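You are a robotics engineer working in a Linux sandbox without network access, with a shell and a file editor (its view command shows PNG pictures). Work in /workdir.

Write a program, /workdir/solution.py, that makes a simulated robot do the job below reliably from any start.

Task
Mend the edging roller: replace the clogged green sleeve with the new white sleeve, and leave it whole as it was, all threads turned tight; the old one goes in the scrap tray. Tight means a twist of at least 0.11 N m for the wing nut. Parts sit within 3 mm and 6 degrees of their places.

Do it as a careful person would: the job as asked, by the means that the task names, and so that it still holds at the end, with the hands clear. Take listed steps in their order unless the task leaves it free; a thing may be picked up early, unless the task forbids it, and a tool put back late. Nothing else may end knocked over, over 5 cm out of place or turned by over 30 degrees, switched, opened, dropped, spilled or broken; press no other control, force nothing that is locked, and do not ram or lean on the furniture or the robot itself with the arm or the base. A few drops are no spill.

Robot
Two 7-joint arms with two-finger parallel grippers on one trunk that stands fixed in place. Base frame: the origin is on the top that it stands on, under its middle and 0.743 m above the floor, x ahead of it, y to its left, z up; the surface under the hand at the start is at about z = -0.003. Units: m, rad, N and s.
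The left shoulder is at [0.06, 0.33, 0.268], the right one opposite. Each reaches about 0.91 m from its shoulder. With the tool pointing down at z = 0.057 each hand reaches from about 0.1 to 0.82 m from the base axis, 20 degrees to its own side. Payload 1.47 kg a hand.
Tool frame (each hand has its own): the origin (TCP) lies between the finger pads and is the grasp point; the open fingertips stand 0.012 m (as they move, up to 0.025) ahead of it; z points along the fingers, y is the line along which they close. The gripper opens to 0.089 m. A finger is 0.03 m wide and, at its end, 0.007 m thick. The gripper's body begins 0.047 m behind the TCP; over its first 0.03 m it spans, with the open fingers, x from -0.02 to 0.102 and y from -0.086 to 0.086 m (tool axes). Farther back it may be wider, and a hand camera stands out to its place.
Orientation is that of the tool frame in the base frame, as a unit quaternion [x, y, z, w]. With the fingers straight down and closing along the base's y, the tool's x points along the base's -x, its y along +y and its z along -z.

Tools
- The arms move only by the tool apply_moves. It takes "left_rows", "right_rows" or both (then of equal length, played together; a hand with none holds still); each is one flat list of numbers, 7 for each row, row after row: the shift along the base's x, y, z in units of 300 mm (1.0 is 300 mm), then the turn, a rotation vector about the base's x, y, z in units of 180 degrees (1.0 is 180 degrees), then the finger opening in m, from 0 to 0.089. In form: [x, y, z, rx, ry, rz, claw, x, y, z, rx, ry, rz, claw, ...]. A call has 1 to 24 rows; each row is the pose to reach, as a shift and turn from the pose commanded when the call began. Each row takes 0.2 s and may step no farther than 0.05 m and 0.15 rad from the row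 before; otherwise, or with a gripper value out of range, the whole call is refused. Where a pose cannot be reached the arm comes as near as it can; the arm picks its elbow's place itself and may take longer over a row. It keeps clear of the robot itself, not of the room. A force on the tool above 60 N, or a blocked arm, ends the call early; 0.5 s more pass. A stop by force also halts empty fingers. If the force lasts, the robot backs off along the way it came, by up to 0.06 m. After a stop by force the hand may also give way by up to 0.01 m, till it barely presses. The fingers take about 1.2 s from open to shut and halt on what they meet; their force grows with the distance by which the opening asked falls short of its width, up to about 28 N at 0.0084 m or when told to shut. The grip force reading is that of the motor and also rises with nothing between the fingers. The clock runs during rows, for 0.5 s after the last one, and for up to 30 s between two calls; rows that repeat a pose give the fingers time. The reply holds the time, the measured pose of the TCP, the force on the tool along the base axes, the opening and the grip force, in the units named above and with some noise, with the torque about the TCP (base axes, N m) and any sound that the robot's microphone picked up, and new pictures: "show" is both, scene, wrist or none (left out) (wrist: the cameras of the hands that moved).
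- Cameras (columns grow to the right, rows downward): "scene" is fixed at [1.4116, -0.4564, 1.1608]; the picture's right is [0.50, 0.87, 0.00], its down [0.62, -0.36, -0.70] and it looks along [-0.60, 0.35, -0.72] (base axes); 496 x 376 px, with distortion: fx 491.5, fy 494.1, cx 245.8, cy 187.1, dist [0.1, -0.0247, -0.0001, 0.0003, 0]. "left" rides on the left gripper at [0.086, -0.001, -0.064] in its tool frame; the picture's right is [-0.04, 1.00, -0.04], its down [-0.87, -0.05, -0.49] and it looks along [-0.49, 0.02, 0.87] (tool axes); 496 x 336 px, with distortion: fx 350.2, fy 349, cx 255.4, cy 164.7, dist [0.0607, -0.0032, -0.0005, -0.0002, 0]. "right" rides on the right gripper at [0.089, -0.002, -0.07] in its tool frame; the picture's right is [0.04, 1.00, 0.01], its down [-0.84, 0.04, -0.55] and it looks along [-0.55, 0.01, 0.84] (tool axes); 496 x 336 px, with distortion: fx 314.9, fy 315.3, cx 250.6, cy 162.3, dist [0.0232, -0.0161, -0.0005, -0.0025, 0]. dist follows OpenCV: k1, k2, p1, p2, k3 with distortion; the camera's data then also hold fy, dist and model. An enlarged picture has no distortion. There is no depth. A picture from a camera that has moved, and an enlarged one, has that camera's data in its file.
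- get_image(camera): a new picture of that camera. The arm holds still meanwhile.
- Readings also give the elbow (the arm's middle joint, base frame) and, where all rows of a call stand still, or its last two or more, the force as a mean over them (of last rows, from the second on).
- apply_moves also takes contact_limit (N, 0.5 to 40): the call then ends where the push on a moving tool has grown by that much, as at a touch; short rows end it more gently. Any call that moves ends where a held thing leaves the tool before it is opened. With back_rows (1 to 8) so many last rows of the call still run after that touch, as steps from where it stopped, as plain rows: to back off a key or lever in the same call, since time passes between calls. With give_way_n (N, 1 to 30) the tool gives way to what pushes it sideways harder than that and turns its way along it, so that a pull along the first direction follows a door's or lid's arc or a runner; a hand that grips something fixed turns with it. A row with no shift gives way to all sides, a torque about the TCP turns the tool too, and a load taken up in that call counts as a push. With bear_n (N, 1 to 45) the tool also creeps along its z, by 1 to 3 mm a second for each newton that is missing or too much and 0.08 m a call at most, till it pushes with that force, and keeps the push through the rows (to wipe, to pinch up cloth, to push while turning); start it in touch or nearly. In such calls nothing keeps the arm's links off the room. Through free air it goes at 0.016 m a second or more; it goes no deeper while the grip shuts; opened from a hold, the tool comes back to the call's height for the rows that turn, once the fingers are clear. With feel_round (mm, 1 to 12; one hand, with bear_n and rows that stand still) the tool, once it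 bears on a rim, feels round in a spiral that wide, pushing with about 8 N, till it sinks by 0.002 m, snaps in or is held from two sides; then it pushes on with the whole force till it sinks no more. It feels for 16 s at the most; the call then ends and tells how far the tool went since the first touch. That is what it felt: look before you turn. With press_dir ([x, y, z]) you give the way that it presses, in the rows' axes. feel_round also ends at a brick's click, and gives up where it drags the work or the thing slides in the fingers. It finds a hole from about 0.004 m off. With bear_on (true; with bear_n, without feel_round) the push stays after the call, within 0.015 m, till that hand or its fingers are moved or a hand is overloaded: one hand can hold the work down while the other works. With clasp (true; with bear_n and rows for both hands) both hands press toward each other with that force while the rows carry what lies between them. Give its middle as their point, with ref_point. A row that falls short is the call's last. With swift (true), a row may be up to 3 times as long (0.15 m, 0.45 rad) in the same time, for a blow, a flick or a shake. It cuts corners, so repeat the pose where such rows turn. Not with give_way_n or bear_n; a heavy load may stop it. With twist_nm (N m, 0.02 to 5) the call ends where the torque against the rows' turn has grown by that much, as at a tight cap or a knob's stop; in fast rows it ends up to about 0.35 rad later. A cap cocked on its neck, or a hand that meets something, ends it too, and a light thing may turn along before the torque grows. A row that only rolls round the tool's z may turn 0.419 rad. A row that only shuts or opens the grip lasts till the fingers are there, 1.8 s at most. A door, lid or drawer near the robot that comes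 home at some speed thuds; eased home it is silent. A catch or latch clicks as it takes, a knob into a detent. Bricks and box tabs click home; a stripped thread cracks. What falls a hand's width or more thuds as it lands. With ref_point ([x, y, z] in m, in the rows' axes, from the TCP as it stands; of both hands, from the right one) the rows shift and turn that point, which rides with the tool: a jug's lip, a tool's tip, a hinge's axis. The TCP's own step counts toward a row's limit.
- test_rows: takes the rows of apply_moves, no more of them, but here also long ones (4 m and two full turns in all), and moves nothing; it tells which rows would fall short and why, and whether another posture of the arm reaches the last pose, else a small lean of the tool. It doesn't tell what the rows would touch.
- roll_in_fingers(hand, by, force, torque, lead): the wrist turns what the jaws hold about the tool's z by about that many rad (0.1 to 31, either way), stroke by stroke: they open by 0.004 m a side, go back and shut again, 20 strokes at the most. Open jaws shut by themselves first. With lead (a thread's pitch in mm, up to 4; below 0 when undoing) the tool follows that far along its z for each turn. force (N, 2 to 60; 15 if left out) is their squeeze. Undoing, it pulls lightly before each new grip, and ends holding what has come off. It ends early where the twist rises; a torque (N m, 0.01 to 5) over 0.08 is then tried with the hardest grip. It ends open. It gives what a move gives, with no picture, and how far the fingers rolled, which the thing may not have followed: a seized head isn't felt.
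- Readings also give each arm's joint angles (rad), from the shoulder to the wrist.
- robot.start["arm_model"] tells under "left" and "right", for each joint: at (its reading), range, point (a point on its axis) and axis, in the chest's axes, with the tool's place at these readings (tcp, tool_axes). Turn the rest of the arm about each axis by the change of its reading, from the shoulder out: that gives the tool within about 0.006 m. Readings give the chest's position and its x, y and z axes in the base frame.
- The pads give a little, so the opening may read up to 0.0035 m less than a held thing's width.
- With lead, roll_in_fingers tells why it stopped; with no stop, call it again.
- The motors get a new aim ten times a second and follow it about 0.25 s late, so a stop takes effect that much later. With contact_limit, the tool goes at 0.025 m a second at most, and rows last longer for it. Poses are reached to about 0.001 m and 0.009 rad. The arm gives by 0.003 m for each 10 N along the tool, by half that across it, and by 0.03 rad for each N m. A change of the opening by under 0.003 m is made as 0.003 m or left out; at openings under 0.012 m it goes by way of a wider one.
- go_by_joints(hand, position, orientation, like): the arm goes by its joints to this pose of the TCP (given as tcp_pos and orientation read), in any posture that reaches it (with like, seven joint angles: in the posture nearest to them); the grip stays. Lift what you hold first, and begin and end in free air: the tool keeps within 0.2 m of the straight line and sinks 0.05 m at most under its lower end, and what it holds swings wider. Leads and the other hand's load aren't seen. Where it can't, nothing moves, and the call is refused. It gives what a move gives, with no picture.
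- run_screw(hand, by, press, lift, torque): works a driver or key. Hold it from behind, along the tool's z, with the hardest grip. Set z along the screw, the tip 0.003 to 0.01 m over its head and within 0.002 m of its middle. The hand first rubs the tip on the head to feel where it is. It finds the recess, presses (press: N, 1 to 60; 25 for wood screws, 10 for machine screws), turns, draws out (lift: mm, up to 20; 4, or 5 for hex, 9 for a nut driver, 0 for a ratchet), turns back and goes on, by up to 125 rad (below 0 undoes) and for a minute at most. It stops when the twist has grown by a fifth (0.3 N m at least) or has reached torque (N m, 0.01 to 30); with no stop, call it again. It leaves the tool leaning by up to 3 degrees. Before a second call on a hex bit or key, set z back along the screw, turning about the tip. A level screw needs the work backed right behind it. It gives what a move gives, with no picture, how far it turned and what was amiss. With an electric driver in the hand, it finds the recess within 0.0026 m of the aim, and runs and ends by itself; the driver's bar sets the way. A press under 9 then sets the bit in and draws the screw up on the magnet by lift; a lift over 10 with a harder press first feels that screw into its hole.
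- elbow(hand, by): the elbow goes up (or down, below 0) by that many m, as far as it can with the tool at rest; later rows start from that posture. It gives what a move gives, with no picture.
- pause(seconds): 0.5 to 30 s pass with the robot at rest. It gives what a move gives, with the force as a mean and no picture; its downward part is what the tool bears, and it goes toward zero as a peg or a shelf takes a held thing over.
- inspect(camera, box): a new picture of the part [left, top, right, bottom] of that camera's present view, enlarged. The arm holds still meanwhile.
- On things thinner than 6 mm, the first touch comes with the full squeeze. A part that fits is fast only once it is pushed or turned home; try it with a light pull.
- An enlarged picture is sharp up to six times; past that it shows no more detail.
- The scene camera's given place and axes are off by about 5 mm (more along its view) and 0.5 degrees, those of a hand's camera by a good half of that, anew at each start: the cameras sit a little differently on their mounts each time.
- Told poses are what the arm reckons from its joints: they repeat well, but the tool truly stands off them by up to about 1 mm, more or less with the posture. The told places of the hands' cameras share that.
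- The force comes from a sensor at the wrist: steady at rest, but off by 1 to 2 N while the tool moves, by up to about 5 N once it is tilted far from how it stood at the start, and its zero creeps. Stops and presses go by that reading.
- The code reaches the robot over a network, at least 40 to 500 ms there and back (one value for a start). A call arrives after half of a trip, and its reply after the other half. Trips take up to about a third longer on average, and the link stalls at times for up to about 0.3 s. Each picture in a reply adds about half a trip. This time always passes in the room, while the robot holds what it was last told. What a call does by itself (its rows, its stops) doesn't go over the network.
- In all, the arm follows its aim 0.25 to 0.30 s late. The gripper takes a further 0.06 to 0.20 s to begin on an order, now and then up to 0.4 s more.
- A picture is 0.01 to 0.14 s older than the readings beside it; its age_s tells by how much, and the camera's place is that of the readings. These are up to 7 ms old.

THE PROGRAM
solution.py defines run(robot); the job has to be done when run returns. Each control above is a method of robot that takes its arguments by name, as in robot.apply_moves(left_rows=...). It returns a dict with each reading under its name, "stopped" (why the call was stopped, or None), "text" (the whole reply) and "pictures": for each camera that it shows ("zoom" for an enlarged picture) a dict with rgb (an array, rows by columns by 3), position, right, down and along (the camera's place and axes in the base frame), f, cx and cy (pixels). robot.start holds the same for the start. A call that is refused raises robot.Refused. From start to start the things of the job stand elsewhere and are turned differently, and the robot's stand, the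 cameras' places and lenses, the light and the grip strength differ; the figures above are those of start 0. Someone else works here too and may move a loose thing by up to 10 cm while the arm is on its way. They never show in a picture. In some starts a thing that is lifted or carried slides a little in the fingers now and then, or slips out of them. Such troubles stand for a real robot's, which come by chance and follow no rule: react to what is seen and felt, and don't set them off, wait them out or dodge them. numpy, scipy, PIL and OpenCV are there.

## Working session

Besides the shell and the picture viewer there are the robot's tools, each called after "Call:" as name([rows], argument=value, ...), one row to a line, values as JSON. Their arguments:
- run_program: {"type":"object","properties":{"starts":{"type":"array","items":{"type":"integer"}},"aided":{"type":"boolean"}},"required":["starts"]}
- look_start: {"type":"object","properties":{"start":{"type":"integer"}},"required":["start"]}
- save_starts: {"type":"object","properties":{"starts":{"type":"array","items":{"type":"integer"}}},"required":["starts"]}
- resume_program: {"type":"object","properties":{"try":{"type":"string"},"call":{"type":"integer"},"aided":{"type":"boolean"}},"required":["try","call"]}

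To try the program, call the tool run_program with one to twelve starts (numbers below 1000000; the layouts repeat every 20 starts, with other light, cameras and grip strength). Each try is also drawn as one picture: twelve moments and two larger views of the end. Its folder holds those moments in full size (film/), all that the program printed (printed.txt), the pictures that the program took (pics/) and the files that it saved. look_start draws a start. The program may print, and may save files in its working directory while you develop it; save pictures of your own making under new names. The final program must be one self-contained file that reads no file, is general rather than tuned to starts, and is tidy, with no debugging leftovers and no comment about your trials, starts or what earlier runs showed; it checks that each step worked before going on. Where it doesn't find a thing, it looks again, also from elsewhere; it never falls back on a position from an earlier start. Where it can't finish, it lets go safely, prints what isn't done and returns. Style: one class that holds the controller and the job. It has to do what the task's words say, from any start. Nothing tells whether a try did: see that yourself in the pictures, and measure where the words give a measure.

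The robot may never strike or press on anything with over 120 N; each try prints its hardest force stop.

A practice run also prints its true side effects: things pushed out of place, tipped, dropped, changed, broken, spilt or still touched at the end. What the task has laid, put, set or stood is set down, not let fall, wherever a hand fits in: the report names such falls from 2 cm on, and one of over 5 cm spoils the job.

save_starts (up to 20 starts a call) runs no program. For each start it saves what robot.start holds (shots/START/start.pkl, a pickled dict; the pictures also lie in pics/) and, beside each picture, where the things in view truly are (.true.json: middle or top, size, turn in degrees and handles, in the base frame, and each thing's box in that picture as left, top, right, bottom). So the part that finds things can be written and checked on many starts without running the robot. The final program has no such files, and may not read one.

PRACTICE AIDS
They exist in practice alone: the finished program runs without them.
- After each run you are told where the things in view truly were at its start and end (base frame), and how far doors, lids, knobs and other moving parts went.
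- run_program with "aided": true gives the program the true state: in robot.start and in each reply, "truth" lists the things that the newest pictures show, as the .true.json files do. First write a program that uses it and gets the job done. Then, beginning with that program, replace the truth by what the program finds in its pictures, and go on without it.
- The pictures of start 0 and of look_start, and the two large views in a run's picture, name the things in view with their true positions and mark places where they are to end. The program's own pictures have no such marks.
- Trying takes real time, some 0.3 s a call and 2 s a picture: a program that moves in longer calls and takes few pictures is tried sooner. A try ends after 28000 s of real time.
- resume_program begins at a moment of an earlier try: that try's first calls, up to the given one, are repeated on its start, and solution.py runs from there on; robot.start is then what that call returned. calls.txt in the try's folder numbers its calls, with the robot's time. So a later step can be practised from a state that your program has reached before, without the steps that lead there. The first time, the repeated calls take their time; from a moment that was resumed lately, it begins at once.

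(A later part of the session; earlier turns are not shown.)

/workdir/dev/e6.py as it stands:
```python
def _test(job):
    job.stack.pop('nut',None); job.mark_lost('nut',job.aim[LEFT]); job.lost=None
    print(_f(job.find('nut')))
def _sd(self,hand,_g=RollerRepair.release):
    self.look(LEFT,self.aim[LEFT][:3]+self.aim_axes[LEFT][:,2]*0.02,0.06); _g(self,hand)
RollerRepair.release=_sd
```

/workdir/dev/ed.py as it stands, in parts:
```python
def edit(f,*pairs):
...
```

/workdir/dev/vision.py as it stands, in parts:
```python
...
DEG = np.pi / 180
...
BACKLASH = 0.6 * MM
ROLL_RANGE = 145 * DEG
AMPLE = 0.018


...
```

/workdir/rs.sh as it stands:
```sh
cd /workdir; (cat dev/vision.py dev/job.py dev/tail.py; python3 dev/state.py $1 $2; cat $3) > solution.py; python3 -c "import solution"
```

```bash
cd /workdir && sed -n 460,920p dev/job.py
```

```text
                ahead, aside = (vantage - place)[:2] @ turned(UP * azimuth)[:2, :2]
                if abs(aside) > ahead + 0.13 or ahead < -0.05 or place[0] < 0.06:
                    continue
                if np.linalg.norm(self.aim[LEFT][:4] - np.r_[vantage, azimuth]) > 0.01:
                    self.travel(LEFT, vantage, azimuth, WIDE_OPEN)
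                pose = self.sight_resting(name, place, 0.04, 0.7)
                pose = pose and self.sight(name, self.middle(name, pose), lean=pose["lean"], share=0.9)
                pose = pose and not self.is_other_sleeve(name, pose) and self.examine(name, pose)
                if pose and not self.is_other_sleeve(name, pose):
                    self.loose[name] = pose
                    return pose
        raise RuntimeError(f"the {name} is nowhere to be seen")

    def is_other_sleeve(self, name, pose):
        """The two sleeves have the same shape, and are told apart by where each is known to be."""
        places = [other["origin"] for key, other in self.loose.items() if key != name and PROFILE[key] is SLEEVE]
        places += [self.axle, self.tray] if self.scrapped else [self.axle]
        return PROFILE[name] is SLEEVE and np.linalg.norm((places - self.middle(name, pose))[:, :2], axis=1).min() < 0.045

    def find(self, name):
        """The pose of a loose part, which is looked for first where it stood last; a fallen one is stood up."""
        for _ in range(4):
            last = self.loose[name]["origin"]
            self.travel(LEFT, last, self.neutral(LEFT, last) - np.pi / 2, WIDE_OPEN)
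            pose = self.sight_resting(name, last)
            if not pose or pose["lean"]:
                pose = self.search(name, last)
            if not pose["lean"]:
                self.loose[name] = pose
                return pose
            self.stand_up(name, pose)
        raise RuntimeError(f"the {name} does not stay upright")

    def find_lost(self):
        """Look for the lost part in the tray, on the axle, and round the place where it was lost."""
        name = self.lost
        if name == "old sleeve" and self.tray is not None and self.sleeve_in_tray():
            self.scrapped = True
            del self.loose[name]
        elif self.find_on_axle(name):
            del self.loose[name]
        else:
            self.search(name, self.loose[name]["origin"])
        self.lost = None

    def find_on_axle(self, name):
        """Tell whether a part is at the top of the stack, and if so note its height."""
        self.travel(LEFT, self.axle, opening=WIDE_OPEN)
        feet = np.arange(SEAT[name], SEAT[name] + 16 if PROFILE[name] is SLEEVE else AXLE_TIP, 4)
        pose = likeliest(self.sight(name, self.on_axle(foot) + UP * self.length(name) / 2, share=0.8) for foot in feet)
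        pose = pose and self.examine(name, pose)
        lift = (pose["origin"][2] - self.level(SEAT[name])) / (self.scale * MM) if pose else -np.inf
        if lift > -3:
            self.stack[name] = SEAT[name] + (lift if lift > 1.5 else 0)
        return name in self.stack

    # Handling loose parts

    def pick_up(self, name):
        """Take a loose part with the left hand, making sure on the way down that it is still there."""
        pose = self.find(name)
        opening, grasp = self.width(name) + 0.024, pose["origin"] + UP * self.grip_height(name)
        azimuths = self.azimuths_along(pose["axes"][:, 0], grasp) if name == "nut" else self.azimuths(LEFT, grasp)
        self.travel(LEFT, grasp, self.roomiest(grasp, azimuths, opening, name)[0], opening)
        self.move(LEFT, to=grasp + UP * 0.05, step=0.025)
        pose = self.still_there(name, pose, 4 * MM)
        grasp = pose["origin"] + UP * self.grip_height(name)
        self.move(LEFT, to=grasp + UP * 0.03,
                  azimuth=nearest(bearing_of(pose["axes"][:, 0]), self.aim[LEFT][3], np.pi) if name == "nut" else None)
        require(not self.creep(LEFT, grasp), f"the fingers met something on the way to the {name}")
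        self.still_there(name, pose, 2 * MM)
        self.take(LEFT, name, pose["origin"])

    def still_there(self, name, pose, tolerance):
        seen = self.sight(name, self.middle(name, pose), share=0.8)
        require(seen and np.linalg.norm(seen["origin"] - pose["origin"]) < tolerance, f"the {name} has been moved")
        return seen

    def park(self, hand):
        """Take what the hand holds to a free place on the board."""
        spot, azimuth = self.free_spot(hand, self.held[hand])
        self.travel(hand, spot, azimuth)
        self.set_down(hand, spot)

    def set_down(self, hand, spot):
        standing = spot - self.to_foot(hand)
        self.move(hand, to=standing + UP * 0.04, step=0.025)
        self.creep(hand, standing - UP * 0.012, 2.5, 2 * MM)
        self.loose[self.held[hand]] = {"origin": spot, "axes": UPRIGHT}
        self.release(hand)
        self.move(hand, by=UP * 0.04, step=0.02)

    def stand_up(self, name, pose):
        """Take a fallen part across its axis and tip the hand over till the part can be stood on the board."""
        axis, middle = pose["axes"][:, 2], self.middle(name, pose)
        along, width = np.array(SIDE_GRIP[name]) * self.scale * MM
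        azimuth = self.roomiest(middle + UP * 0.02, self.azimuths_along(axis, middle), width + 0.016, name)[0]
        if name != "nut":
            axis = heading(azimuth)
        point = middle + axis * (along - self.length(name) / 2)
        self.travel(LEFT, point, azimuth, width + 0.016)
        self.pinch(name, point)
        tilt = 90 * DEG if PROFILE[name] is SLEEVE else LOW_TILT
        spot, azimuth = self.free_spot(LEFT, name, tilt)
        self.travel(LEFT, spot + UP * 0.3, azimuth + self.aim[LEFT][3] - bearing_of(axis))
        if name == "nut":
            self.regrip_lying_nut(spot, azimuth)
        self.move(LEFT, to=spot + UP * 0.2, tilt=tilt)
        self.set_down(LEFT, spot + UP * along)
        self.loose[name]["origin"] = spot

    def pinch(self, name, point):
        """Grip a lying part at a point of its axis, as deep as the ground allows; a tilted hand uses its fingers' corners."""
        axes, closed = self.aim_axes[LEFT], fingertip(SIDE_GRIP[name][1] * self.scale * MM)
        grasp = point - axes @ [11.5 * MM if self.aim[LEFT][4] else 0.0, 0.0, closed] - UP * 0.012
        self.creep(LEFT, grasp + UP * 0.025)
        if self.creep(LEFT, grasp, 2.5, 1.7 * MM):
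            require(self.aim[LEFT][2] < grasp[2] + 0.014, f"the fingers met something on the way to the {name}")
            self.move(LEFT, by=UP * (closed - fingertip(self.gap(LEFT)) + 0.3 * MM))
        self.take(LEFT, name, point, SIDE_GRIP)

    def regrip_lying_nut(self, spot, azimuth):
        """The nut leans farther than the hand can tip over, so lay it down and take it with the hand tipped back."""
        self.set_down(LEFT, spot + UP * 5 * MM)
        self.travel(LEFT, spot, azimuth)
        self.move(LEFT, to=spot + UP * 0.08, tilt=-26 * DEG, step=0.025)
        self.pinch("nut", spot + UP * 5 * MM)
        self.plan(LEFT, by=UP * 0.04, step=0.015)

    # Taking the roller apart

    def grip_nut(self):
        """Take the nut on the axle by its wings."""
        nut = self.read_nut(self.check_stack())
        azimuth = nearest(bearing_of(nut["axes"][:, 0]), self.neutral(LEFT, self.axle), np.pi)
        self.travel(LEFT, self.axle, azimuth, 0.02)
        require(not self.creep(LEFT, with_height(self.axle, nut["origin"][2] + self.grip_height("nut"))),
                "the fingers met something on the way to the nut")
        self.unloaded = self.reading
        self.close_on(LEFT, "nut")

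    def regrip_nut(self, azimuth):
        """Let go of the wings, turn back to this azimuth and take them again."""
        self.plan(LEFT, opening=0.05 * self.scale)
        self.move(LEFT, azimuth=azimuth)
        self.unloaded = self.reading
        self.close_on(LEFT, "nut")

    def nut_load(self, sensor):
        """The upright part of the force or torque that the gripped nut puts on the left hand."""
        return self.reading[sensor][2] - self.unloaded[sensor][2]

    def plan_turn(self, azimuth, turn_step=0.4):
        """Plan a turn of the gripped nut that follows the thread."""
        self.plan(LEFT, by=UP * PITCH * (azimuth - self.aim[LEFT][3]) / (2 * np.pi), azimuth=azimuth, turn_step=turn_step)

    def nut_holds(self):
        """Pull lightly at the nut; if the thread holds it, go back."""
        for pulled in (2 * MM, 4 * MM):
            self.move(LEFT, by=UP * 2 * MM)
            if self.nut_load("left_ft_force") < -1.3:
                self.plan(LEFT, by=-UP * pulled)
                return True
        return False

    def unscrew_nut(self):
        """Undo the nut in half turns till it comes free in the fingers."""
        middle = self.neutral(LEFT, self.axle)
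        self.grip_nut()
        self.tight = False
        for _ in range(MOST_STROKES):
            self.plan_turn(middle + np.pi / 2)
            if not self.nut_holds():
                self.take(LEFT, "nut", self.aim[LEFT][:3] - UP * self.grip_height("nut"))
                return
            self.regrip_nut(middle - np.pi / 2)
        raise RuntimeError("the wing nut does not come off")

    def grip_on_axle(self, name):
        """Take hold of the top part; the plug is eased out while the right hand holds the sleeve."""
        self.check_stack()
        self.travel(LEFT, self.axle, opening=self.width(name) + 0.02)
        if name == "plug":
            self.steady_sleeve()
        foot = self.on_axle(self.stack[name])
        require(not self.creep(LEFT, foot + UP * self.grip_height(name)), f"the fingers met something above the {name}")
        self.take(LEFT, name, foot)
        if name == "plug":
            self.move(LEFT, by=UP * 0.016, step=MM)

    def lift_clear(self, hand):
        """Raise the held part above the axle's tip, and tell whether it came freely."""
        rise = self.level(AXLE_TIP) + 0.018 - (self.aim[hand][:3] + self.to_foot(hand))[2]
        return rise < MM or not self.creep(hand, self.aim[hand][:3] + UP * rise, 15.0)

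    def take_off(self, name):
        """Take the top part off the axle and park it, clear of the other loose parts as they stand now."""
        for other in list(self.loose):
            self.find(other)
        if name == "nut":
            self.unscrew_nut()
        else:
            self.grip_on_axle(name)
        require(self.lift_clear(LEFT), f"the {name} sticks on the axle")
        self.withdraw(RIGHT)
        self.park(LEFT)

    def steady_sleeve(self):
        """Hold the sleeve from the side with the right hand, whose camera hangs below the left hand."""
        middle = self.on_axle(112)
        azimuth = self.roomiest(middle, np.arange(-110, -69, 10) * DEG, 0.08, "axle", [-55 * DEG])[0]
        self.travel(LEFT, self.axle, azimuth + np.pi)
        self.plan(RIGHT, azimuth=azimuth, opening=0.078)
        self.move(RIGHT, to=middle + heading(azimuth) * 0.088 + UP * 0.04, tilt=-55 * DEG)
        require(not self.creep(RIGHT, middle + heading(azimuth) * 8 * MM, 6.0), "the right hand met something")
        self.close_on(RIGHT, "old sleeve")

    def grip_old_sleeve(self):
        """Take the old sleeve with the right hand, tilted outward so that it reaches as far as the tray."""
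        if "old sleeve" in self.stack:
            self.check_stack()
            foot = self.on_axle(self.stack["old sleeve"])
        else:
            foot = self.find("old sleeve")["origin"]
        self.travel(LEFT, REST[LEFT])
        azimuth = self.neutral(RIGHT, foot)
        grasp = foot + UP * 87 * self.scale * MM - heading(azimuth) * 4 * MM
        self.swing(RIGHT, with_height(grasp - heading(azimuth) * 0.06, REST[RIGHT][2]), azimuth, 0.0)
        self.plan(RIGHT, to=grasp - heading(azimuth) * 0.06 + UP * 0.09, azimuth=azimuth, tilt=45 * DEG, opening=0.08)
        self.move(RIGHT, to=grasp - heading(azimuth) * 0.06 + UP * 0.025, step=0.02)
        require(not self.creep(RIGHT, grasp, 6.0), "the right hand met something")
        self.take(RIGHT, "old sleeve", foot)

    def face_tray(self, place):
        """Bring the tilted right hand to where its camera looks ahead at this place."""
        azimuth = self.neutral(RIGHT, place)
        self.move(RIGHT, to=with_height(place - heading(azimuth) * 0.19, self.level(AXLE_TIP) + 0.115),
                  azimuth=azimuth, tilt=45 * DEG)

    def locate_tray(self):
        """Find the tray, looking first beyond the roller's handle."""
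        last = self.axle + heading(self.handle) * 0.33 if self.tray is None else self.tray
        for place in sorted(last + grid(LEVEL, [0.1, 0.2], 0.1), key=lambda place: np.linalg.norm(place - last)):
            if np.linalg.norm((place - SHOULDER[RIGHT])[:2]) < 0.93:
                self.face_tray(place)
                score, found = find_tray(self.look(RIGHT, place, 0.4), place, self.handle, 0.08)
                if score > 0.72:
                    self.tray = found
                    return
        raise RuntimeError("the scrap tray is nowhere to be seen")

    def stand_in_tray(self):
        self.locate_tray()
        azimuth = self.neutral(RIGHT, self.tray)
        spot = self.tray - heading(self.handle + 1.2) * 0.015 + UP * 4 * MM
        standing = spot - tool_axes(azimuth, 45 * DEG) @ self.hold[RIGHT]
        self.plan(RIGHT, to=standing + UP * 0.135 - heading(azimuth) * 0.03, azimuth=azimuth)
        self.move(RIGHT, to=standing + UP * 0.055, step=0.02)
        self.creep(RIGHT, standing - UP * 0.012, 4.0, 3 * MM)
        require(self.aim[RIGHT][2] < standing[2] + 0.02, "the old sleeve met the tray's rim")
        self.mark_lost("old sleeve", spot)
        self.release(RIGHT)
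        self.move(RIGHT, by=UP * 0.03 - self.aim_axes[RIGHT][:, 2] * 0.07, step=0.02)

    def sleeve_in_tray(self):
        """Whether the right hand's camera sees the old sleeve in the tray, from one side or another."""
        for aside in (0.0, -0.06, 0.06):
            self.face_tray(self.tray + heading(self.handle + np.pi / 2) * aside)
            seen = self.sight_resting("old sleeve", self.tray + UP * 4 * MM, 0.04, 0.9, RIGHT)
            if seen:
                break
        self.withdraw(RIGHT)
        return seen

    def scrap_sleeve(self):
        """Lift the old sleeve off the axle, stand it in the tray and see that it is there."""
        if not self.held[RIGHT]:
            self.grip_old_sleeve()
        require(self.lift_clear(RIGHT), "the old sleeve sticks on the axle")
        self.stand_in_tray()
        self.find_lost()

    # Putting it together

    def put_on(self, name):
        """Check the stack so far, then fetch the next part and set it on the axle."""
        self.check_stack()
        require(self.start_nut() if name == "nut" else self.slip_on(name), f"the {name} does not go onto the axle")
        self.stack[name] = SEAT[name] + (SLACK[name] if name == "plug" else 0)
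        self.plan(LEFT, to=with_height(self.aim[LEFT], self.measured(LEFT)[0][2] + 0.5 * MM))
        self.release(LEFT)
        self.move(LEFT, by=UP * 0.025, step=0.015)

    def bring(self, name, azimuth=None):
        """Fetch a part and hold it just above the axle."""
        self.pick_up(name)
        self.travel(LEFT, self.axle, azimuth)
        self.move(LEFT, to=self.on_axle(AXLE_TIP) + UP * 0.015 - self.to_foot(LEFT), step=0.02)

    def lower(self, highest, push):
        """Lower the held part till it bears or is well below a level, and tell whether it got below."""
        self.creep(LEFT, with_height(self.aim[LEFT], highest - 8 * MM - self.to_foot(LEFT)[2]), push, 2.5 * MM)
        return self.held_foot()[2] < highest

    def slip_on(self, name):
        """Lower a part over the axle, feeling round wherever a push gains nothing; tell whether it is seated."""
        self.bring(name)
        highest, stalled = self.level(SEAT[name] + SLACK[name]), False
        for push in (4.0, *[10.0] * 7):
            before = self.held_foot()[2]
            if stalled:
                self.feel_for_hole(3 if before > self.level(AXLE_TIP - 6) else 1)
            elif not self.lower(highest, push):
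                self.note_slide()
            if self.held_foot()[2] < highest:
                return True
            stalled = not stalled and self.held_foot()[2] > before - 2 * MM
        return False

    def start_nut(self):
        """Set the nut on the end of the thread, and tell whether it went over the axle's tip."""
        self.travel(LEFT, self.axle, opening=0.0)
        tip = self.touch_down(self.level(AXLE_TIP))
        self.bring("nut", self.neutral(LEFT, self.axle) + 80 * DEG)
        return self.lower(tip - 2 * MM, 4.0) or self.lower(tip - 2 * MM, 10.0) or self.feel_for_hole(3)

    def held_foot(self):
        return self.measured(LEFT)[0] + self.to_foot(LEFT)

    def note_slide(self):
        """See how far the part in the left hand has slid down between the fingers."""
        name, foot, axes = self.held[LEFT], self.held_foot(), turned(UP * self.aim[LEFT][3])
        view = self.look(LEFT, foot + UP * self.length(name) * 0.7, 2.5 * max(RADIUS[name], 20) * MM)
        shifts = grid([UP, axes[:, 1]], [8 * MM, MM], 0.2 * MM) - UP * 6 * MM
        scores = match(view, {name: 0}, foot, axes, self.scale, shifts, 1.0)
        if scores.max() > 0.8 * LEAST_SCORE[name]:
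            self.hold[LEFT][2] -= shifts[scores.argmax(), 2]

    def feel_for_hole(self, width):
        """Feel round with the held part, then ease the sideways push; tell whether the axle holds it."""
        self.plan(LEFT)
        self.plan(LEFT)
        found = self.move(LEFT, {"bear_n": 8, "feel_round": width}) and "two sides" in self.reading["text"]
        self.adopt_measured_pose(LEFT, 0.0)
        self.move(LEFT, by=with_height(self.force(LEFT), 0) * 0.2 * MM)
        return found

    def press_plug(self):
        """Push the plug home with the fingertips, on both sides of the axle."""
        home = self.level(SEAT["guard"])
        self.travel(LEFT, self.axle, opening=0.018)
        for push in (20.0, 36.0):
            self.creep(LEFT, with_height(self.axle, home + 0.02), 4.0)
            self.creep(LEFT, with_height(self.axle, home + 0.01), push, 1.3 * MM)
            self.move(LEFT, by=UP * 0.015)
            if self.touch_down(home) < home + 1.5 * MM:
                self.stack["plug"] = SEAT["plug"]
                return
        raise RuntimeError("the plug does not go home")

    def tighten_nut(self):
        """Turn the nut down in half turns; wherever it bears, go on slowly."""
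        middle = self.neutral(LEFT, self.axle)
        self.grip_nut()
        for _ in range(MOST_STROKES):
            self.plan_turn(middle - np.pi / 2, 0.14)
            if self.move(LEFT, {"twist_nm": SNUG}) or self.nut_load("left_wrist_torque") > SNUG:
                self.tight = self.nip_up()
            if self.tight:
                self.release(LEFT)
                self.move(LEFT, by=UP * 0.025, step=0.015)
                return
            if self.aim[LEFT][3] < middle - 60 * DEG:
                self.regrip_nut(self.aim[LEFT][3] + np.pi)
        raise RuntimeError("the wing nut does not come tight")

    def nip_up(self):
        """Turn the nut in small steps for as long as it bears, and tell whether it came tight."""
        twists = [SNUG]
        while max(twists[-8:]) >= SNUG and twists[-1] < TIGHT and len(twists) < 70:
            self.move(LEFT, azimuth=self.aim[LEFT][3] - 0.012)
            twists.append(self.nut_load("left_wrist_torque"))
        return twists[-1] >= TIGHT

    def check_nut(self):
        """See that the tight nut sits on the spacer; if it has jammed higher up, take it off again."""
        self.finished = self.read_nut(self.check_stack())["origin"][2] < self.level(SEAT["nut"]) + 2.5 * MM
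        if not self.finished:
            self.take_off("nut")
            raise RuntimeError("the wing nut came tight above the spacer")

    # The job

    def free_left_hand(self):
        """Set down what the left hand carries; a part that sticks on the axle is left there."""
        self.rows = []
        name = self.held[LEFT]
        if name and not self.lift_clear(LEFT):
            self.mark_lost(name, self.axle)
            self.release(LEFT)
        if not self.held[RIGHT]:
            self.withdraw(RIGHT)
        if self.held[LEFT]:
            self.park(LEFT)
        self.withdraw(LEFT)

    def clear_hands(self):
        """Set down what the hands hold and take them away, as far as that can be done."""
        with suppress(RuntimeError, self.robot.Refused):
            self.free_left_hand()
        with suppress(RuntimeError, self.robot.Refused):
            if self.held[RIGHT] and self.lift_clear(RIGHT):
                self.park(RIGHT)
            self.withdraw(RIGHT)

    def next_step(self):
        """Do what the state of the work calls for."""
        top, foot = list(self.stack.items())[-1]
        if self.lost:
            self.find_lost()
        elif not self.calibrated:
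            self.measure_roller()
        elif not self.scrapped and top in ("hub", "old sleeve"):
            self.scrap_sleeve()
        elif not self.scrapped or foot > SEAT[top] + SLACK[top]:
            self.take_off(top)
        elif top == "plug" and foot > SEAT[top]:
            self.press_plug()
        elif top != "nut":
            self.put_on(MENDED[len(self.stack)])
        elif not self.tight:
            self.tighten_nut()
        else:
            self.check_nut()

    def undone(self):
        fitted = self.stack if self.scrapped else MENDED[:2]
        return ", ".join([*([] if self.scrapped else ["scrap the old sleeve"]),
                          *(f"fit the {name}" for name in MENDED if name not in fitted), "tighten and check the nut"])

    def run(self):
        troubles = []
        while not self.finished and len(troubles) < MOST_TROUBLES:
            try:
                if troubles:
                    self.free_left_hand()
                while not self.finished:
                    self.next_step()
            except (RuntimeError, self.robot.Refused) as trouble:
                troubles.append(trouble)
        self.clear_hands()
        if not self.finished:
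            print(f"Stopped, as {troubles[-1]}. Not done: {self.undone()}.")


def run(robot):
    RollerRepair(robot).run()
```

```bash
cd /workdir && cat dev/tail.py dev/state.py dev/ed.py lg.sh; ls runs | tail -30; nproc
```

```text
# ---- development logging ----
import pickle, time, traceback
np.set_printoptions(precision=1, suppress=True, linewidth=250)
_N={'nut':'wing nut','spacer':'brass spacer','guard':'yellow edge guard','plug':'black end plug','new sleeve':'new white sleeve','hub':'grey inner hub','old sleeve':'clogged green sleeve','tray':'scrap tray','frame':'clamped roller frame'}
_S={'n':0,'T':{},'recs':[],'said':{},'depth':0}
def _log(*a):
    with open('log.txt','a') as f: print(*a,file=f)
def _f(x):
    if isinstance(x,dict):
        if 'rgb' in x: return 'view'
        if 'origin' in x: return 'at%s yaw%.0f tilt%.0f'%(x['origin']*1000,bearing_of(x['axes'][:,0])/DEG,np.arccos(np.clip(x['axes'][2,2],-1,1))/DEG)+(' q%.2f s%.3f'%(x['quality'],x['scale']) if 'quality' in x else '')+(' sc%.2f'%x['score'] if 'score' in x else '')
        return ','.join(f'{k}={_f(v)}' for k,v in x.items())
    if isinstance(x,np.ndarray): return str(x*1000) if x.ndim==1 else 'M'
    if isinstance(x,(float,np.floating)): return '%.4g'%x
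    if isinstance(x,(list,tuple)): return '('+' '.join(_f(v) for v in x[:6])+')'
    return getattr(x,'__name__',str(x))
def _truth(r):
    for t in r.get('truth') or []: _S['T'][t['name']]=t
    for k,n in _N.items():
        t=_S['T'].get(n)
        if t:
            now=(t['centre'],t['tilt']); old=_S['said'].get(k)
            if old is None or np.linalg.norm(np.subtract(now[0],old[0]))>0.0015 or abs(now[1]-old[1])>1:
                _S['said'][k]=now; _log('      TRUE',k,np.r_[t['centre'][:2],t['foot_top_z'][0]]*1000,'yaw',t['yaw'],'tilt',t['tilt'])
def _call(self,control,_c=RollerRepair.call,**k):
    r=_c(self,control,**k); _S['n']+=1; d=self.reading
    if control in('inspect','get_image'):
        c=dict(list(r['pictures'].values())[0]); c.pop('rgb'); _log('  #%d pic'%_S['n'],k['camera']); _truth(r)
        _S['recs'].append(dict(n=_S['n'],cam=k['camera'],kind=control,pic=c,read={a:v for a,v in d.items() if a.startswith(('left_','right_'))},truth=dict(_S['T']),
            held=dict(self.held),stack=list(self.stack),scale=self.scale,axle=np.copy(self.axle),err=dict(self.lens_error),by=[f.name for f in traceback.extract_stack() if f.name[0]!='_'][-4:]))
    else:
        h=RIGHT if 'right_rows' in k or k.get('hand')==RIGHT else LEFT; p,R=self.measured(h)
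        extra=[l for l in r['text'].split('\n') if not l.startswith(('left_','right_','chest','time_s','left j','right j')) and 'changed by as much' not in l and ('stops so far' not in l or r['stopped'])]
        _log('  #%d %.0fs'%(_S['n'],d['time_s']),h[0].upper(),p*1000,'az%.0f t%.0f'%(bearing_of(R[:,0])/DEG,np.arctan2(R[2,0],-R[2,2])/DEG),'F',self.force(h),'Tz',d[h+'_wrist_torque'][2],'gap %.1f'%(self.gap(h)*1000),'STOP' if r['stopped'] else '',*(['J',np.array(d[h+'_joint angles'])] if control=='go_by_joints' or h==RIGHT else []),*(['NOTE']+extra if extra else [])); _truth(r)
    return r
RollerRepair.call=_call
def _wrap(name,pre):
    g=getattr(RollerRepair,name)
    def _w(self,*a,**k):
        if pre: _log('>',name,_f(a))
        try: r=g(self,*a,**k)
        except RuntimeError as e:
            if not hasattr(e,'said'):
                e.said=1; _log('FAIL #%d'%_S['n'],name,e); print('#%d'%_S['n'],e)
            raise
        if not pre: _log(' =',name,_f(a),'->',_f(r),_S.pop('sc',''))
        return r
    _w.__name__=name; setattr(RollerRepair,name,_w)
for _n in [n for n,v in vars(RollerRepair).items() if callable(v) and not isinstance(v,staticmethod)]:
    if _n in('sight','examine','fit_camera','read_nut','touch_down','free_spot','held_pose'): _wrap(_n,False)
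    elif _n not in '__init__ call measured gap force adopt_measured_pose plan move creep travel width grips check_grip level grip_height clearance roomiest azimuths look stack_model persist run close_on release circle_axle nut_holds regrip_nut sight_resting azimuths_along lower held_foot next_step nut_load undone take to_foot on_axle length middle twist untwist withdraw still_there plan_turn face_tray'.split(): _wrap(_n,True)
def scan(*a,_g=scan,**k):
    r=_g(*a,**k); _S['sc']=max(round(float(r[0]),2),_S.get('sc',0)); return r
def refine(*a,_g=refine,**k):
    r=_g(*a,**k)
    if len(a[1])>1: _log('   refine',list(a[1])[-1],_f(r),_S.pop('sc',''))
    return r
def find_tray(*a,_g=find_tray):
    r=_g(*a); _log('   tray',_f(r)); return r
def _slide(self,_g=RollerRepair.note_slide):
    a=self.held_foot(); _g(self); t=_S['T'].get(_N[self.held[LEFT]])
    _log('   slide',self.held[LEFT],'believed %.1f seen %.1f'%(a[2]*1000,self.held_foot()[2]*1000),'true',t and t['foot_top_z'][0]*1000,'score %.2f'%_S['ms'])
RollerRepair.note_slide=_slide
def match(*a,_g=match,**k):
    r=_g(*a,**k); _S['ms']=float(r.max()); return r
def run(robot):
    t0=time.time(); c0=time.process_time(); _truth(robot.start); job=RollerRepair(robot)
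    try: job.run()
    except Exception: print(traceback.format_exc().strip().split('\n')[-1]); _log(traceback.format_exc())
    pickle.dump(_S['recs'],open('recs.pkl','wb')); print('calls',_S['n'],'pics',len(_S['recs']),'real %.0f cpu %.0f'%(time.time()-t0,time.process_time()-c0))
"""state.py RUN_START CALL -> prints python that restores the job's state from the last picture record before CALL"""
import sys,pickle,re,numpy as np
run='runs/'+sys.argv[1].replace('_','_start'); n=int(sys.argv[2])
r=[r for r in pickle.load(open(run+'/recs.pkl','rb')) if r['n']<=n][-1]
T=r['truth']; N={'nut':'wing nut','spacer':'brass spacer','guard':'yellow edge guard','plug':'black end plug','new sleeve':'new white sleeve','old sleeve':'clogged green sleeve'}
loose={k:T[v]['centre'][:2] for k,v in N.items() if k not in r['stack'] and v in T}
yaw=(T.get('clamped roller frame') or T.get('repair board'))['yaw']
print(f'''
def _restore(job):
    job.axle=np.array({r['axle'].tolist()}); job.scale={float(r['scale'])}; job.handle={yaw}*DEG; job.calibrated=True
    job.lens_error[LEFT]=np.array({r['err']['left'].tolist()})
    job.stack={{k:SEAT[k] for k in {r['stack']}}}
    job.loose={{k:dict(origin=with_height(v,job.level(0)),axes=UPRIGHT) for k,v in {loose}.items()}}
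def _job(robot):
    robot.start["pictures"]={{h:robot.get_image(camera=h)["pictures"][h] for h in (LEFT,RIGHT)}}
    job=RollerRepair(robot); _restore(job); return job
def run(robot):
    job=_job(robot)
    try: _test(job)
    except Exception: print(traceback.format_exc()[-600:])
    pickle.dump(_S['recs'],open('recs.pkl','wb'))
''')
def edit(f,*pairs):
    s=open(f).read()
    for a,b in zip(pairs[::2],pairs[1::2]):
        if isinstance(a,tuple):
            i=s.index(a[0]); j=s.index(a[1],i+1); s=s[:i]+b+s[j:]
        else:
            assert s.count(a)==1,(s.count(a),a); s=s.replace(a,b)
    open(f,'w').write(s)
#!/bin/bash
# lg.sh run_start from to
awk -v a=$2 -v b=$3 '/^ *#[0-9]+/{n=substr($1,2)+0} n>=a&&n<=b' runs/${1/_/_start}/log.txt | grep -v "^  #[0-9]* pic" | sed -E 's/ +/ /g; s/ yaw0 tilt0//; s/ s[01]\.[0-9]{3}//; s/ t-?0 / /; s/NOTE stops so far[^N]*N//; s/stopped in row [0-9]+ \([a-z]+ hand\)//; s/; the commanded.*//' | cut -c1-${4:-170}
014_start13
014_start17
014_start19
014_start21
015_start100
015_start101
015_start102
015_start103
015_start104
015_start105
015_start106
015_start107
015_start108
015_start109
015_start110
015_start111
016_start101
016_start102
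016_start105
016_start106
016_start112
016_start113
016_start114
016_start115
016_start116
016_start117
016_start118
016_start119
017_start117
018_start117
2
```

```bash
cd /workdir && python3 - <<'E'
import sys; sys.path.insert(0,'dev')
from ed import edit
edit('dev/vision.py','ROLL_RANGE = 145 * DEG\n','ROLL_RANGE = 145 * DEG\nLOW_TILT = 68 * DEG            # the most tilt at which the hand clears the board\n')
E
./rs.sh 016_117 97 dev/e6.py; ./lg.sh 018_117 0 400 | tail -40
```

```text
> mark_lost (nut [378.5 -58.9 251.8 80. 4.1 89. ])
> find (nut)
 #1 186s L [378.2 -58.8 249.9] az-141 F [0.1 0. 0.2] Tz -0.01 gap 88.7 
 TRUE nut [405. -68. 0.] yaw -90.0 tilt 120
 TRUE spacer [423. 44. 168.] yaw 3.0 tilt 0
 TRUE guard [423. 44. 155.] yaw 3.0 tilt 0
 TRUE new sleeve [406. 145. 5.] yaw -35.0 tilt 0
 TRUE old sleeve [423. 44. 44.] yaw 3.0 tilt 0
 TRUE frame [526. 50. 5.] yaw 3.0 tilt 0
> swing (left [378.5 -58.9 299.6] -2.455 0 (0.295 0.117 0.621 1.862 -0.073 1.185))
 #2 187s L [378.7 -58.4 299.8] az-141 F [0.1 0. 0.2] Tz -0.01 gap 88.7 J [ 0.3 0.1 0.6 1.7 -0.1 1.3 -1.5]
> swing (left [378.5 -58.9 299.6] -2.455 0 None)
 #3 189s L [378.7 -58.6 299.8] az-141 F [ 0.1 -0.2 0.2] Tz -0.02 gap 88.7 J [ 0.7 0.1 0.2 1.7 -0. 1.3 -1.6]
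 #4 190s L [378.8 -58.9 250.2] az-141 F [ 0.2 -0.5 0.9] Tz -0.01 gap 88.7 
 = sight (nut [378.5 -58.9 10.7] 0.012 0 1 left) -> None 0.12
 = sight (nut [378.5 -58.9 13. ] 0.012 120 1 left) -> None 0.15
> search (nut [378.5 -58.9 4.8])
 #7 193s L [378.2 -49.8 349.7] az175 F [ 0. 0.1 -0.1] Tz -0.01 gap 88.7 
 = sight (nut [378.5 -58.9 10.7] 0.04 0 0.7 left) -> at[404.2 -21. 4.8] yaw24 tilt0 q0.26 sc0.22 0.2
 = sight (nut [378.5 -58.9 13. ] 0.04 120 0.7 left) -> at[397.2 -67.4 15.9] yaw91 tilt120 q0.64 sc0.40 0.39
 = sight (nut [402.3 -67.3 13. ]) -> at[397.2 -67.3 15.9] yaw91 tilt120 q0.55 sc0.41 0.38
> is_other_sleeve (nut at[397.2 -67.3 15.9] yaw91 tilt120 q0.55 sc0.41)
 #11 199s L [402.7 -67.2 249.2] az-139 F [ 0.6 0.1 -0.1] Tz -0.01 gap 88.7 
 TRUE tray [751. 62. 5.] yaw 3.0 tilt 0
 = sight (nut [399.7 -68. 19.2]) -> at[394.8 -68.2 22.1] yaw91 tilt120 q0.52 sc0.37 0.34
 #14 203s L [399.9 -67.6 249.4] az40 F [0.3 0. 0.2] Tz -0.01 gap 88.7 
 = sight (nut [400.3 -68.4 10. ]) -> at[395.3 -68.6 12.9] yaw91 tilt120 q0.56 sc0.36 0.35
 = examine (nut at[397.2 -67.3 15.9] yaw91 tilt120 q0.55 sc0.41) -> at[396.2 -67.4 15.9] yaw90 tilt120 q0.49 s1.027 sc0.36 
> is_other_sleeve (nut at[396.2 -67.4 15.9] yaw90 tilt120 q0.49 sc0.36)
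> stand_up (nut at[396.2 -67.4 15.9] yaw90 tilt120 q0.49 sc0.36)
 #17 207s L [407.1 -67.6 249.3] az179 F [ 0.1 -0.1 0.1] Tz -0.01 gap 52.8 
> pinch (nut [407.2 -67.5 9.6])
 #18 212s L [407.4 -67.5 145.4] az180 F [-0.2 -0.2 0. ] Tz -0.01 gap 52.8 
 #19 216s L [407.7 -67.4 47. ] az180 F [ 0. -0.1 0.2] Tz -0.01 gap 52.8 
 #20 220s L [407.4 -67.3 27.2] az180 F [ 0.2 -0.2 0.6] Tz -0.01 gap 52.8 STOP
 #21 221s L [407.6 -67.3 29.1] az180 F [ 0.1 -0.3 0.1] Tz -0.01 gap 52.8 
 #22 222s L [407.7 -67.2 29.1] az180 F [0.2 0.3 0.6] Tz -0.01 gap 38.4 
```

Call:
resume_program(try="016_start117", call=97, aided=true)

```text
start 117: the program ran to its end; ended at 280 s after 54 calls; force stops 0; side effects: none; picture: runs/019_start117/film.png
truly, at the start (base frame, m): new white sleeve middle [0.406, 0.145, 0.056], turned -35.0 degrees; yellow edge guard middle [0.424, 0.044, 0.162], turned 3.0 degrees; brass spacer middle [0.424, 0.044, 0.173], turned 3.0 degrees; wing nut middle [0.424, 0.044, 0.189], turned 3.0 degrees; clogged green sleeve middle [0.424, 0.044, 0.095], turned 3.0 degrees; roller scrap top [0.751, 0.062, 0.009], turned 3.0 degrees; repair board middle [0.461, 0.046, 0.002], turned 3.0 degrees; clamped roller frame middle [0.526, 0.049, 0.097], turned 3.0 degrees
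truly, at the end (base frame, m): new white sleeve middle [0.406, 0.145, 0.056], turned -35.0 degrees; yellow edge guard middle [0.423, 0.044, 0.162], turned 3.0 degrees; brass spacer middle [0.423, 0.044, 0.172], turned 3.0 degrees; wing nut middle [0.28, 0.142, 0.016], turned 166.0 degrees; clogged green sleeve middle [0.423, 0.044, 0.095], turned 3.0 degrees; roller scrap top [0.751, 0.062, 0.009], turned 3.0 degrees; repair board middle [0.461, 0.046, 0.002], turned 3.0 degrees; clamped roller frame middle [0.526, 0.05, 0.097], turned 3.0 degrees
at[280.1 142.4   4.8] yaw166 tilt0 q0.74 s1.029 sc0.54
```

```bash
cd /workdir && ./lg.sh 019_117 17 400 | tail -70
```

```text
 #17 207s L [407.2 -67.3 249.6] az179 F [-0.1 -0.2 0.1] Tz 0.0 gap 52.8 
> pinch (nut [407.3 -67.4 9.6])
 #18 212s L [407.3 -67.7 145.4] az179 F [ 0.2 -0.2 0.3] Tz -0.01 gap 52.8 
 #19 217s L [407.3 -67. 46.6] az179 F [0.3 0. 0.1] Tz 0.0 gap 52.8 
 #20 220s L [407.5 -67.5 27.1] az179 F [0. 0. 0.8] Tz 0.0 gap 52.8 STOP
 #21 221s L [407.4 -67.4 29.2] az179 F [0.3 0.2 0. ] Tz -0.01 gap 52.8 
 #22 222s L [407.4 -67.3 29.2] az179 F [0.2 0.4 0.7] Tz -0.01 gap 38.4 
 = free_spot (left nut 1.187) -> ([278.5 136.8 4.8] -1.833) 
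 #23 226s L [277.8 137. 304.6] az179 F [ 0.1 -0.2 0.5] Tz -0.01 gap 38.4 
 TRUE nut [277. 137. 276.] yaw -89.0 tilt 117
 #24 229s L [278.3 136.8 304.7] az75 F [ 0.1 -0.1 -0.2] Tz 0.0 gap 38.4 
 TRUE nut [279. 138. 276.] yaw 166.0 tilt 117
> swing (left [278.5 136.8 354.8] 1.309 0 (-0.553 -1.096 0.749 2.328 0.656 1.73))
 #25 230s L [278.5 136.2 355.1] az75 F [ 0.2 -0.2 -0.1] Tz 0.0 gap 38.4 J [-0.6 -1. 0.7 2.2 0.6 1.8 1.3]
 TRUE nut [279. 138. 326.] yaw 166.0 tilt 117
> swing (left [278.5 136.8 354.8] 1.309 0 None)
 #26 232s L [278.8 136.6 354.6] az75 F [0. 0. 0.1] Tz -0.01 gap 38.4 J [ 0.7 -0.6 0. 2.2 0. 1.5 2. ]
 #27 233s L [278.7 136.8 304.9] az75 F [ 0.1 -0.1 -0.1] Tz 0.01 gap 38.4 
 TRUE nut [279. 138. 276.] yaw 166.0 tilt 117
> regrip_lying_nut ([278.5 136.8 4.8] -1.833)
> set_down (left [278.5 136.8 9.8])
 #28 236s L [278.7 136.2 69.6] az75 F [-0.1 -0.2 0.1] Tz -0.01 gap 38.4 
 TRUE nut [279. 137. 41.] yaw 166.0 tilt 117
 #29 239s L [278.3 136.6 43.1] az75 F [ 0.2 -0.1 -0.1] Tz 0.0 gap 38.4 
 TRUE nut [279. 138. 14.] yaw 166.0 tilt 117
 #30 242s L [278.4 136.5 29.7] az75 F [-0.1 -0.2 0.4] Tz 0.0 gap 38.4 STOP
 TRUE nut [279. 138. 1.] yaw 166.0 tilt 117
 #32 243s L [278.4 136.5 29.6] az75 F [-0.2 0. 0.1] Tz 0.0 gap 58.0 
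 TRUE nut [279. 137. 0.] yaw 166.0 tilt 120
 #33 244s L [278.6 136.5 70.2] az75 F [ 0.1 -0.1 -0.2] Tz 0.0 gap 58.0 
 #34 248s L [278.4 136.8 249.8] az-105 F [ 0.2 -0.1 0.1] Tz 0.0 gap 58.0 
> swing (left [278.5 136.8 299.6] -1.833 0 (1.384 -0.756 -0.522 2.527 -0.36 1.318))
 #35 249s L [278.2 136.8 299.7] az-105 F [ 0.2 0. -0.1] Tz -0.01 gap 58.0 J [ 1.3 -0.7 -0.4 2.4 -0.3 1.4 -0.8]
> swing (left [278.5 136.8 299.6] -1.833 0 None)
 #36 250s L [278. 136.6 299.5] az-105 F [-0.1 0. 0. ] Tz -0.01 gap 58.0 J [ 0.8 -0.6 -0. 2.4 -0. 1.4 -1.1]
 #37 251s L [278.5 136.8 248.9] az-105 F [0.1 0. 0.1] Tz 0.0 gap 58.0 
 #38 254s L [278.5 136.2 84.3] az-105 t-26 F [0.6 0.3 0.4] Tz 0.04 gap 58.0 
> pinch (nut [278.5 136.8 9.8])
 #39 256s L [278.4 136.7 49.3] az-105 t-26 F [0.7 0.3 0.4] Tz 0.05 gap 58.0 
 #40 259s L [278.1 136.3 30.7] az-105 t-26 F [0.7 0.1 0.8] Tz 0.04 gap 58.0 STOP
 #41 260s L [278.1 136.4 33.6] az-105 t-26 F [0.9 0.2 0.5] Tz 0.06 gap 58.0 
 #42 262s L [278.1 136.3 33.6] az-105 t-26 F [0.8 0.4 0.6] Tz 0.06 gap 38.4 
 #43 266s L [278.4 136.6 204.7] az-105 t68 F [-0.9 0. 0.5] Tz 0.11 gap 38.4 
 TRUE nut [273. 115. 192.] yaw 165.0 tilt 26
> set_down (left [278.5 136.8 17.5])
 #44 268s L [284.2 159.8 56.5] az-105 t68 F [-1. -0.4 0.6] Tz 0.09 gap 38.4 
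 TRUE nut [279. 138. 44.] yaw 165.0 tilt 26
 #45 271s L [284.7 159.9 30.5] az-105 t68 F [-0.9 -0.1 0.5] Tz 0.11 gap 38.4 
 TRUE nut [279. 138. 18.] yaw 165.0 tilt 26
 #46 272s L [284.5 159.5 27.9] az-105 t68 F [-0.4 -0.4 1.2] Tz 0.03 gap 38.4 STOP
 TRUE nut [279. 138. 15.] yaw 165.0 tilt 26
 #48 274s L [284.4 159.5 27.9] az-105 t68 F [-0.8 -0.2 0.4] Tz 0.07 gap 58.3 
 TRUE nut [280. 142. 5.] yaw 166.0 tilt 0
 #49 275s L [284.3 159.6 67.7] az-105 t68 F [-1. -0.1 0.2] Tz 0.1 gap 58.3 
 #50 279s L [278.6 136.5 249.9] az-131 F [ 0.2 0.4 -0.1] Tz 0.0 gap 88.7 
 = sight (nut [278.5 136.8 10.7] 0.012 0 1 left) -> at[280.1 142.4 4.8] yaw166 tilt0 q0.74 sc0.54 0.42
 = sight (nut [278.5 136.8 13. ] 0.012 120 1 left) -> None 0.27
```

View /workdir/runs/019_start117/film.png

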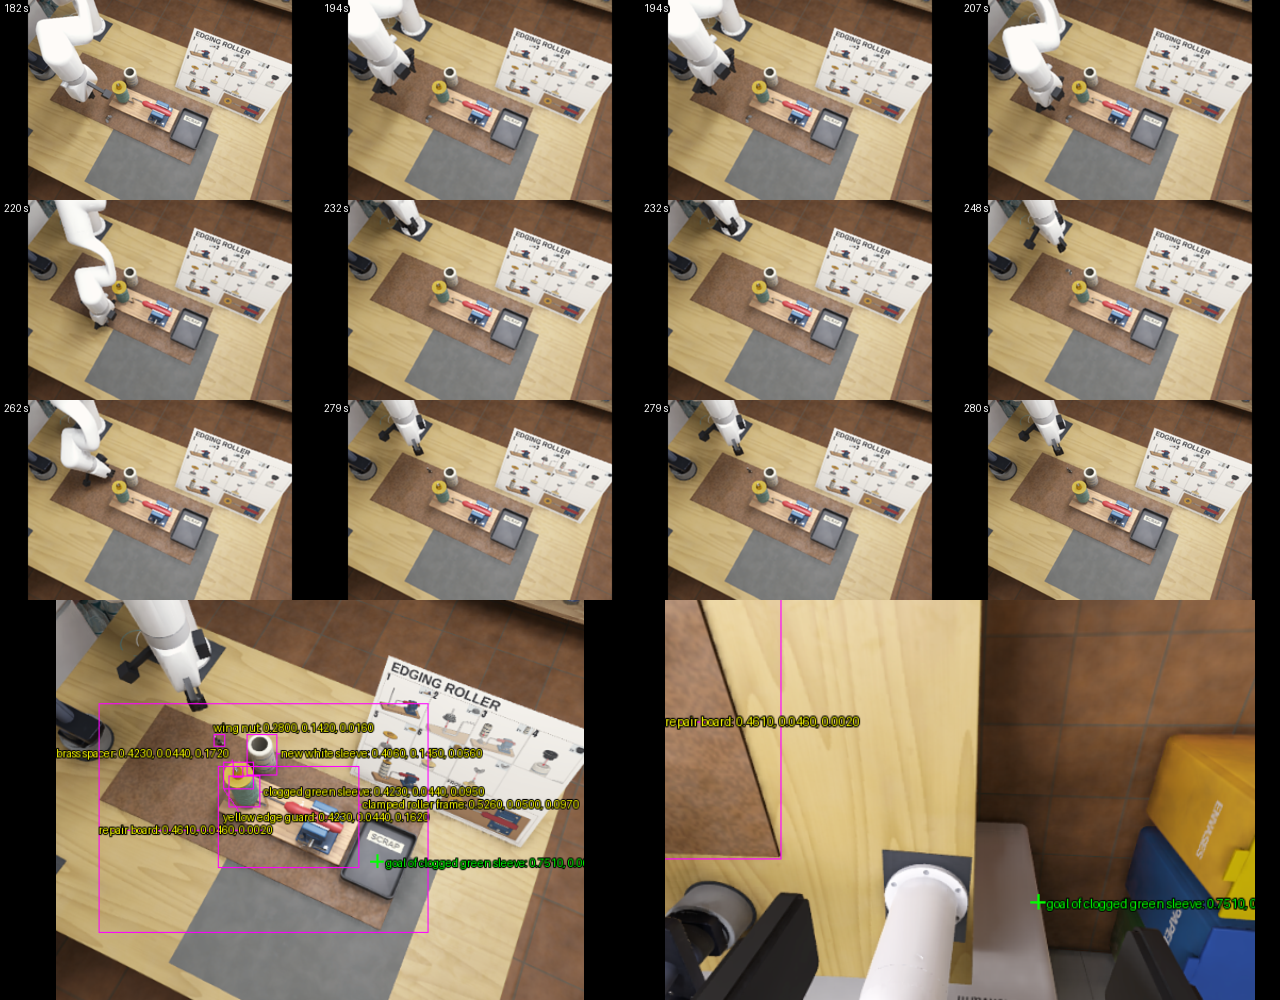

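```bash
cd /workdir && sed -i 's/^LOW_TILT = 68/LOW_TILT = 64/' dev/vision.py && for r in 014_13 016_113 016_114 016_117; do n=$(grep -m1 "FAIL.*slipped" runs/${r/_/_start}/log.txt | sed -E 's/FAIL #([0-9]+).*/\1/'); echo "== $r $n"; ./lg.sh $r $((n-2)) $((n+3)) 150 | grep -v "= sight\|TRUE \(frame\|tray\|hub\)"; done
```

```text
== 014_13 166
 #164 349s R [ 360.1 -390.2 349.7] az-70 F [0.5 0.2 0.1] Tz 0.0 gap 76.0 J [-0.5 -0.6 0.2 2.2 0.1 1.5 0.9]
 #165 351s R [ 360.1 -390.3 349.8] az-70 F [0.4 0.1 0.1] Tz 0.0 gap 76.0 J [-0.5 -0.6 0.2 2.2 0.1 1.5 0.9]
> park (left)
 = free_spot (left plug) -> ([239.2 133.7 -0.4] -3) 
 #166 356s L [239. 133.7 253.4] az-172 F [ 0.5 -0.1 0.4] Tz -0.01 gap 35.2 STOP NOTE heard: thud : the held thing left the tool
 TRUE plug [239. 134. -1.] yaw 62.0 tilt 0
> mark_lost (plug [ 239. 133.7 253.4 -3001.5 0.1 0. ])
FAIL #166 park the plug slipped out of the fingers
> free_left_hand ()
 #167 358s L [239.2 133.7 253.4] az-172 F [ 0.6 -0.3 0.4] Tz -0.01 gap 55.3 
> swing (left [239. 133.7 303.4] -3.002 0.0001399 (1.81 -1.04 -0.682 2.552 -0.574 1.52))
 #168 359s L [239. 134.1 303.8] az-172 F [0.8 0.1 0.4] Tz -0.02 gap 55.3 J [ 1.8 -1. -0.6 2.4 -0.5 1.6 -1.6]
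> swing (left [239. 133.7 303.4] -3.002 0.0001399 None)
 #169 361s L [239.1 133.5 303. ] az-172 F [0.7 0.3 0.5] Tz -0.01 gap 55.3 J [ 0.8 -0.7 -0. 2.5 -0. 1.4 -2.2]
== 016_113 163
 #161 315s R [ 359.2 -390.5 350.8] az-70 F [-0.4 0.3 0.2] Tz -0.01 gap 75.2 J [-0.5 -0.6 0.2 2.2 0.1 1.5 0.9]
 #162 316s R [ 359.4 -390.2 350.4] az-70 F [-0.3 0.5 0.3] Tz -0.01 gap 74.8 J [-0.5 -0.6 0.2 2.2 0.1 1.5 0.9]
> park (left)
 = free_spot (left plug) -> ([240.1 135.3 -1. ] -2.993) 
 #163 319s L [239.7 135.8 252.6] az19 F [ 0.5 0. -0.1] Tz 0.01 gap 26.4 STOP NOTE heard: thud : the held thing left the tool
 TRUE plug [240. 137. -1.] yaw -63.0 tilt 0
> mark_lost (plug [239.7 135.8 252.6 335.6 -0.3 0. ])
FAIL #163 park the plug slipped out of the fingers
> free_left_hand ()
 #164 321s L [239.6 135.7 252.3] az19 F [ 0.3 -0.1 0.2] Tz 0.01 gap 46.4 
 #165 324s L [349.9 270.6 350.4] az19 F [0.4 0. 0.3] Tz 0.0 gap 46.4 
> find_lost ()
> find_on_axle (plug)
 #166 326s L [418.3 50.2 247.8] az19 F [0.6 0. 0. ] Tz -0.01 gap 88.8 
== 016_114 174
 #172 336s R [ 360.4 -389.5 350. ] az-70 F [ 0.4 0. -0.6] Tz 0.01 gap 70.8 J [-0.2 -0.6 0. 2.2 0. 1.5 1. ]
> park (left)
 = free_spot (left plug) -> ([ 259.2 -125.6 -4.3] 0.2874) 
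 #173 339s L [ 259. -126. 228.5] az17 F [-0.2 0.2 0.1] Tz 0.0 gap 41.1 
 TRUE plug [ 260. -126. 190.] yaw -91.0 tilt 0
 #174 341s L [ 259.2 -125.8 162.5] az17 F [ 0. -0.2 0.2] Tz 0.0 gap 4.5 STOP NOTE heard: thud : the held thing left the tool
 TRUE plug [ 260. -125. -4.] yaw -91.0 tilt 0
> mark_lost (plug [ 259.2 -125.8 162.5 288.9 -1.7 0. ])
FAIL #174 park the plug slipped out of the fingers
> free_left_hand ()
 #175 342s L [ 258.8 -125.6 162.3] az17 F [-0.1 0.1 0. ] Tz 0.0 gap 24.0 
 #176 344s L [ 259. -125.6 242.7] az17 F [-0.1 0.1 -0.1] Tz 0.0 gap 24.0 
 #177 348s L [349.6 269.9 350. ] az17 F [-0.1 0. 0. ] Tz 0.0 gap 24.0 
> find_lost ()
> find_on_axle (plug)
== 016_117 96
 #94 179s L [423.2 44.2 227.7] az52 F [ 0.1 0.1 -0.1] Tz -0.02 gap 3.2 
> lift_clear (left)
 #95 180s L [423.1 44.1 246. ] az52 F [ 0.1 -0.2 -0.2] Tz -0.01 gap 3.2 
 TRUE nut [423. 44. 207.] yaw -128.0 tilt 0
> park (left)
 = free_spot (left nut) -> ([378.7 -58.5 4.8] -1.607) 
 #96 182s L [378.5 -58.9 252. ] az5 F [ 0. 0.2 -0.2] Tz -0.01 gap 0.0 STOP NOTE heard: thud : the held thing left the tool
 TRUE nut [405. -68. 0.] yaw -90.0 tilt 120
> mark_lost (nut [378.5 -58.9 252. 82. 4.1 0. ])
FAIL #96 park the nut slipped out of the fingers
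> free_left_hand ()
 #97 183s L [378.7 -58.9 251.9] az5 F [-0.2 0. -0.2] Tz 0.0 gap 19.9 
> swing (left [378.5 -58.9 302. ] 0.08204 0.004079 (0.415 0.106 0.494 1.859 -0.058 1.189))
 #98 184s L [378.5 -58.8 302. ] az5 F [ 0.3 -0.1 0.3] Tz -0.02 gap 19.9 J [ 0.4 0.1 0.5 1.7 -0. 1.3 1. ]
> swing (left [378.5 -58.9 302. ] 0.08204 0.004079 None)
 #99 186s L [378.7 -58.9 302.2] az5 F [ 0. -0.1 -0.2] Tz -0.01 gap 19.9 J [ 0.9 0.1 0. 1.7 -0. 1.3 1. ]
```

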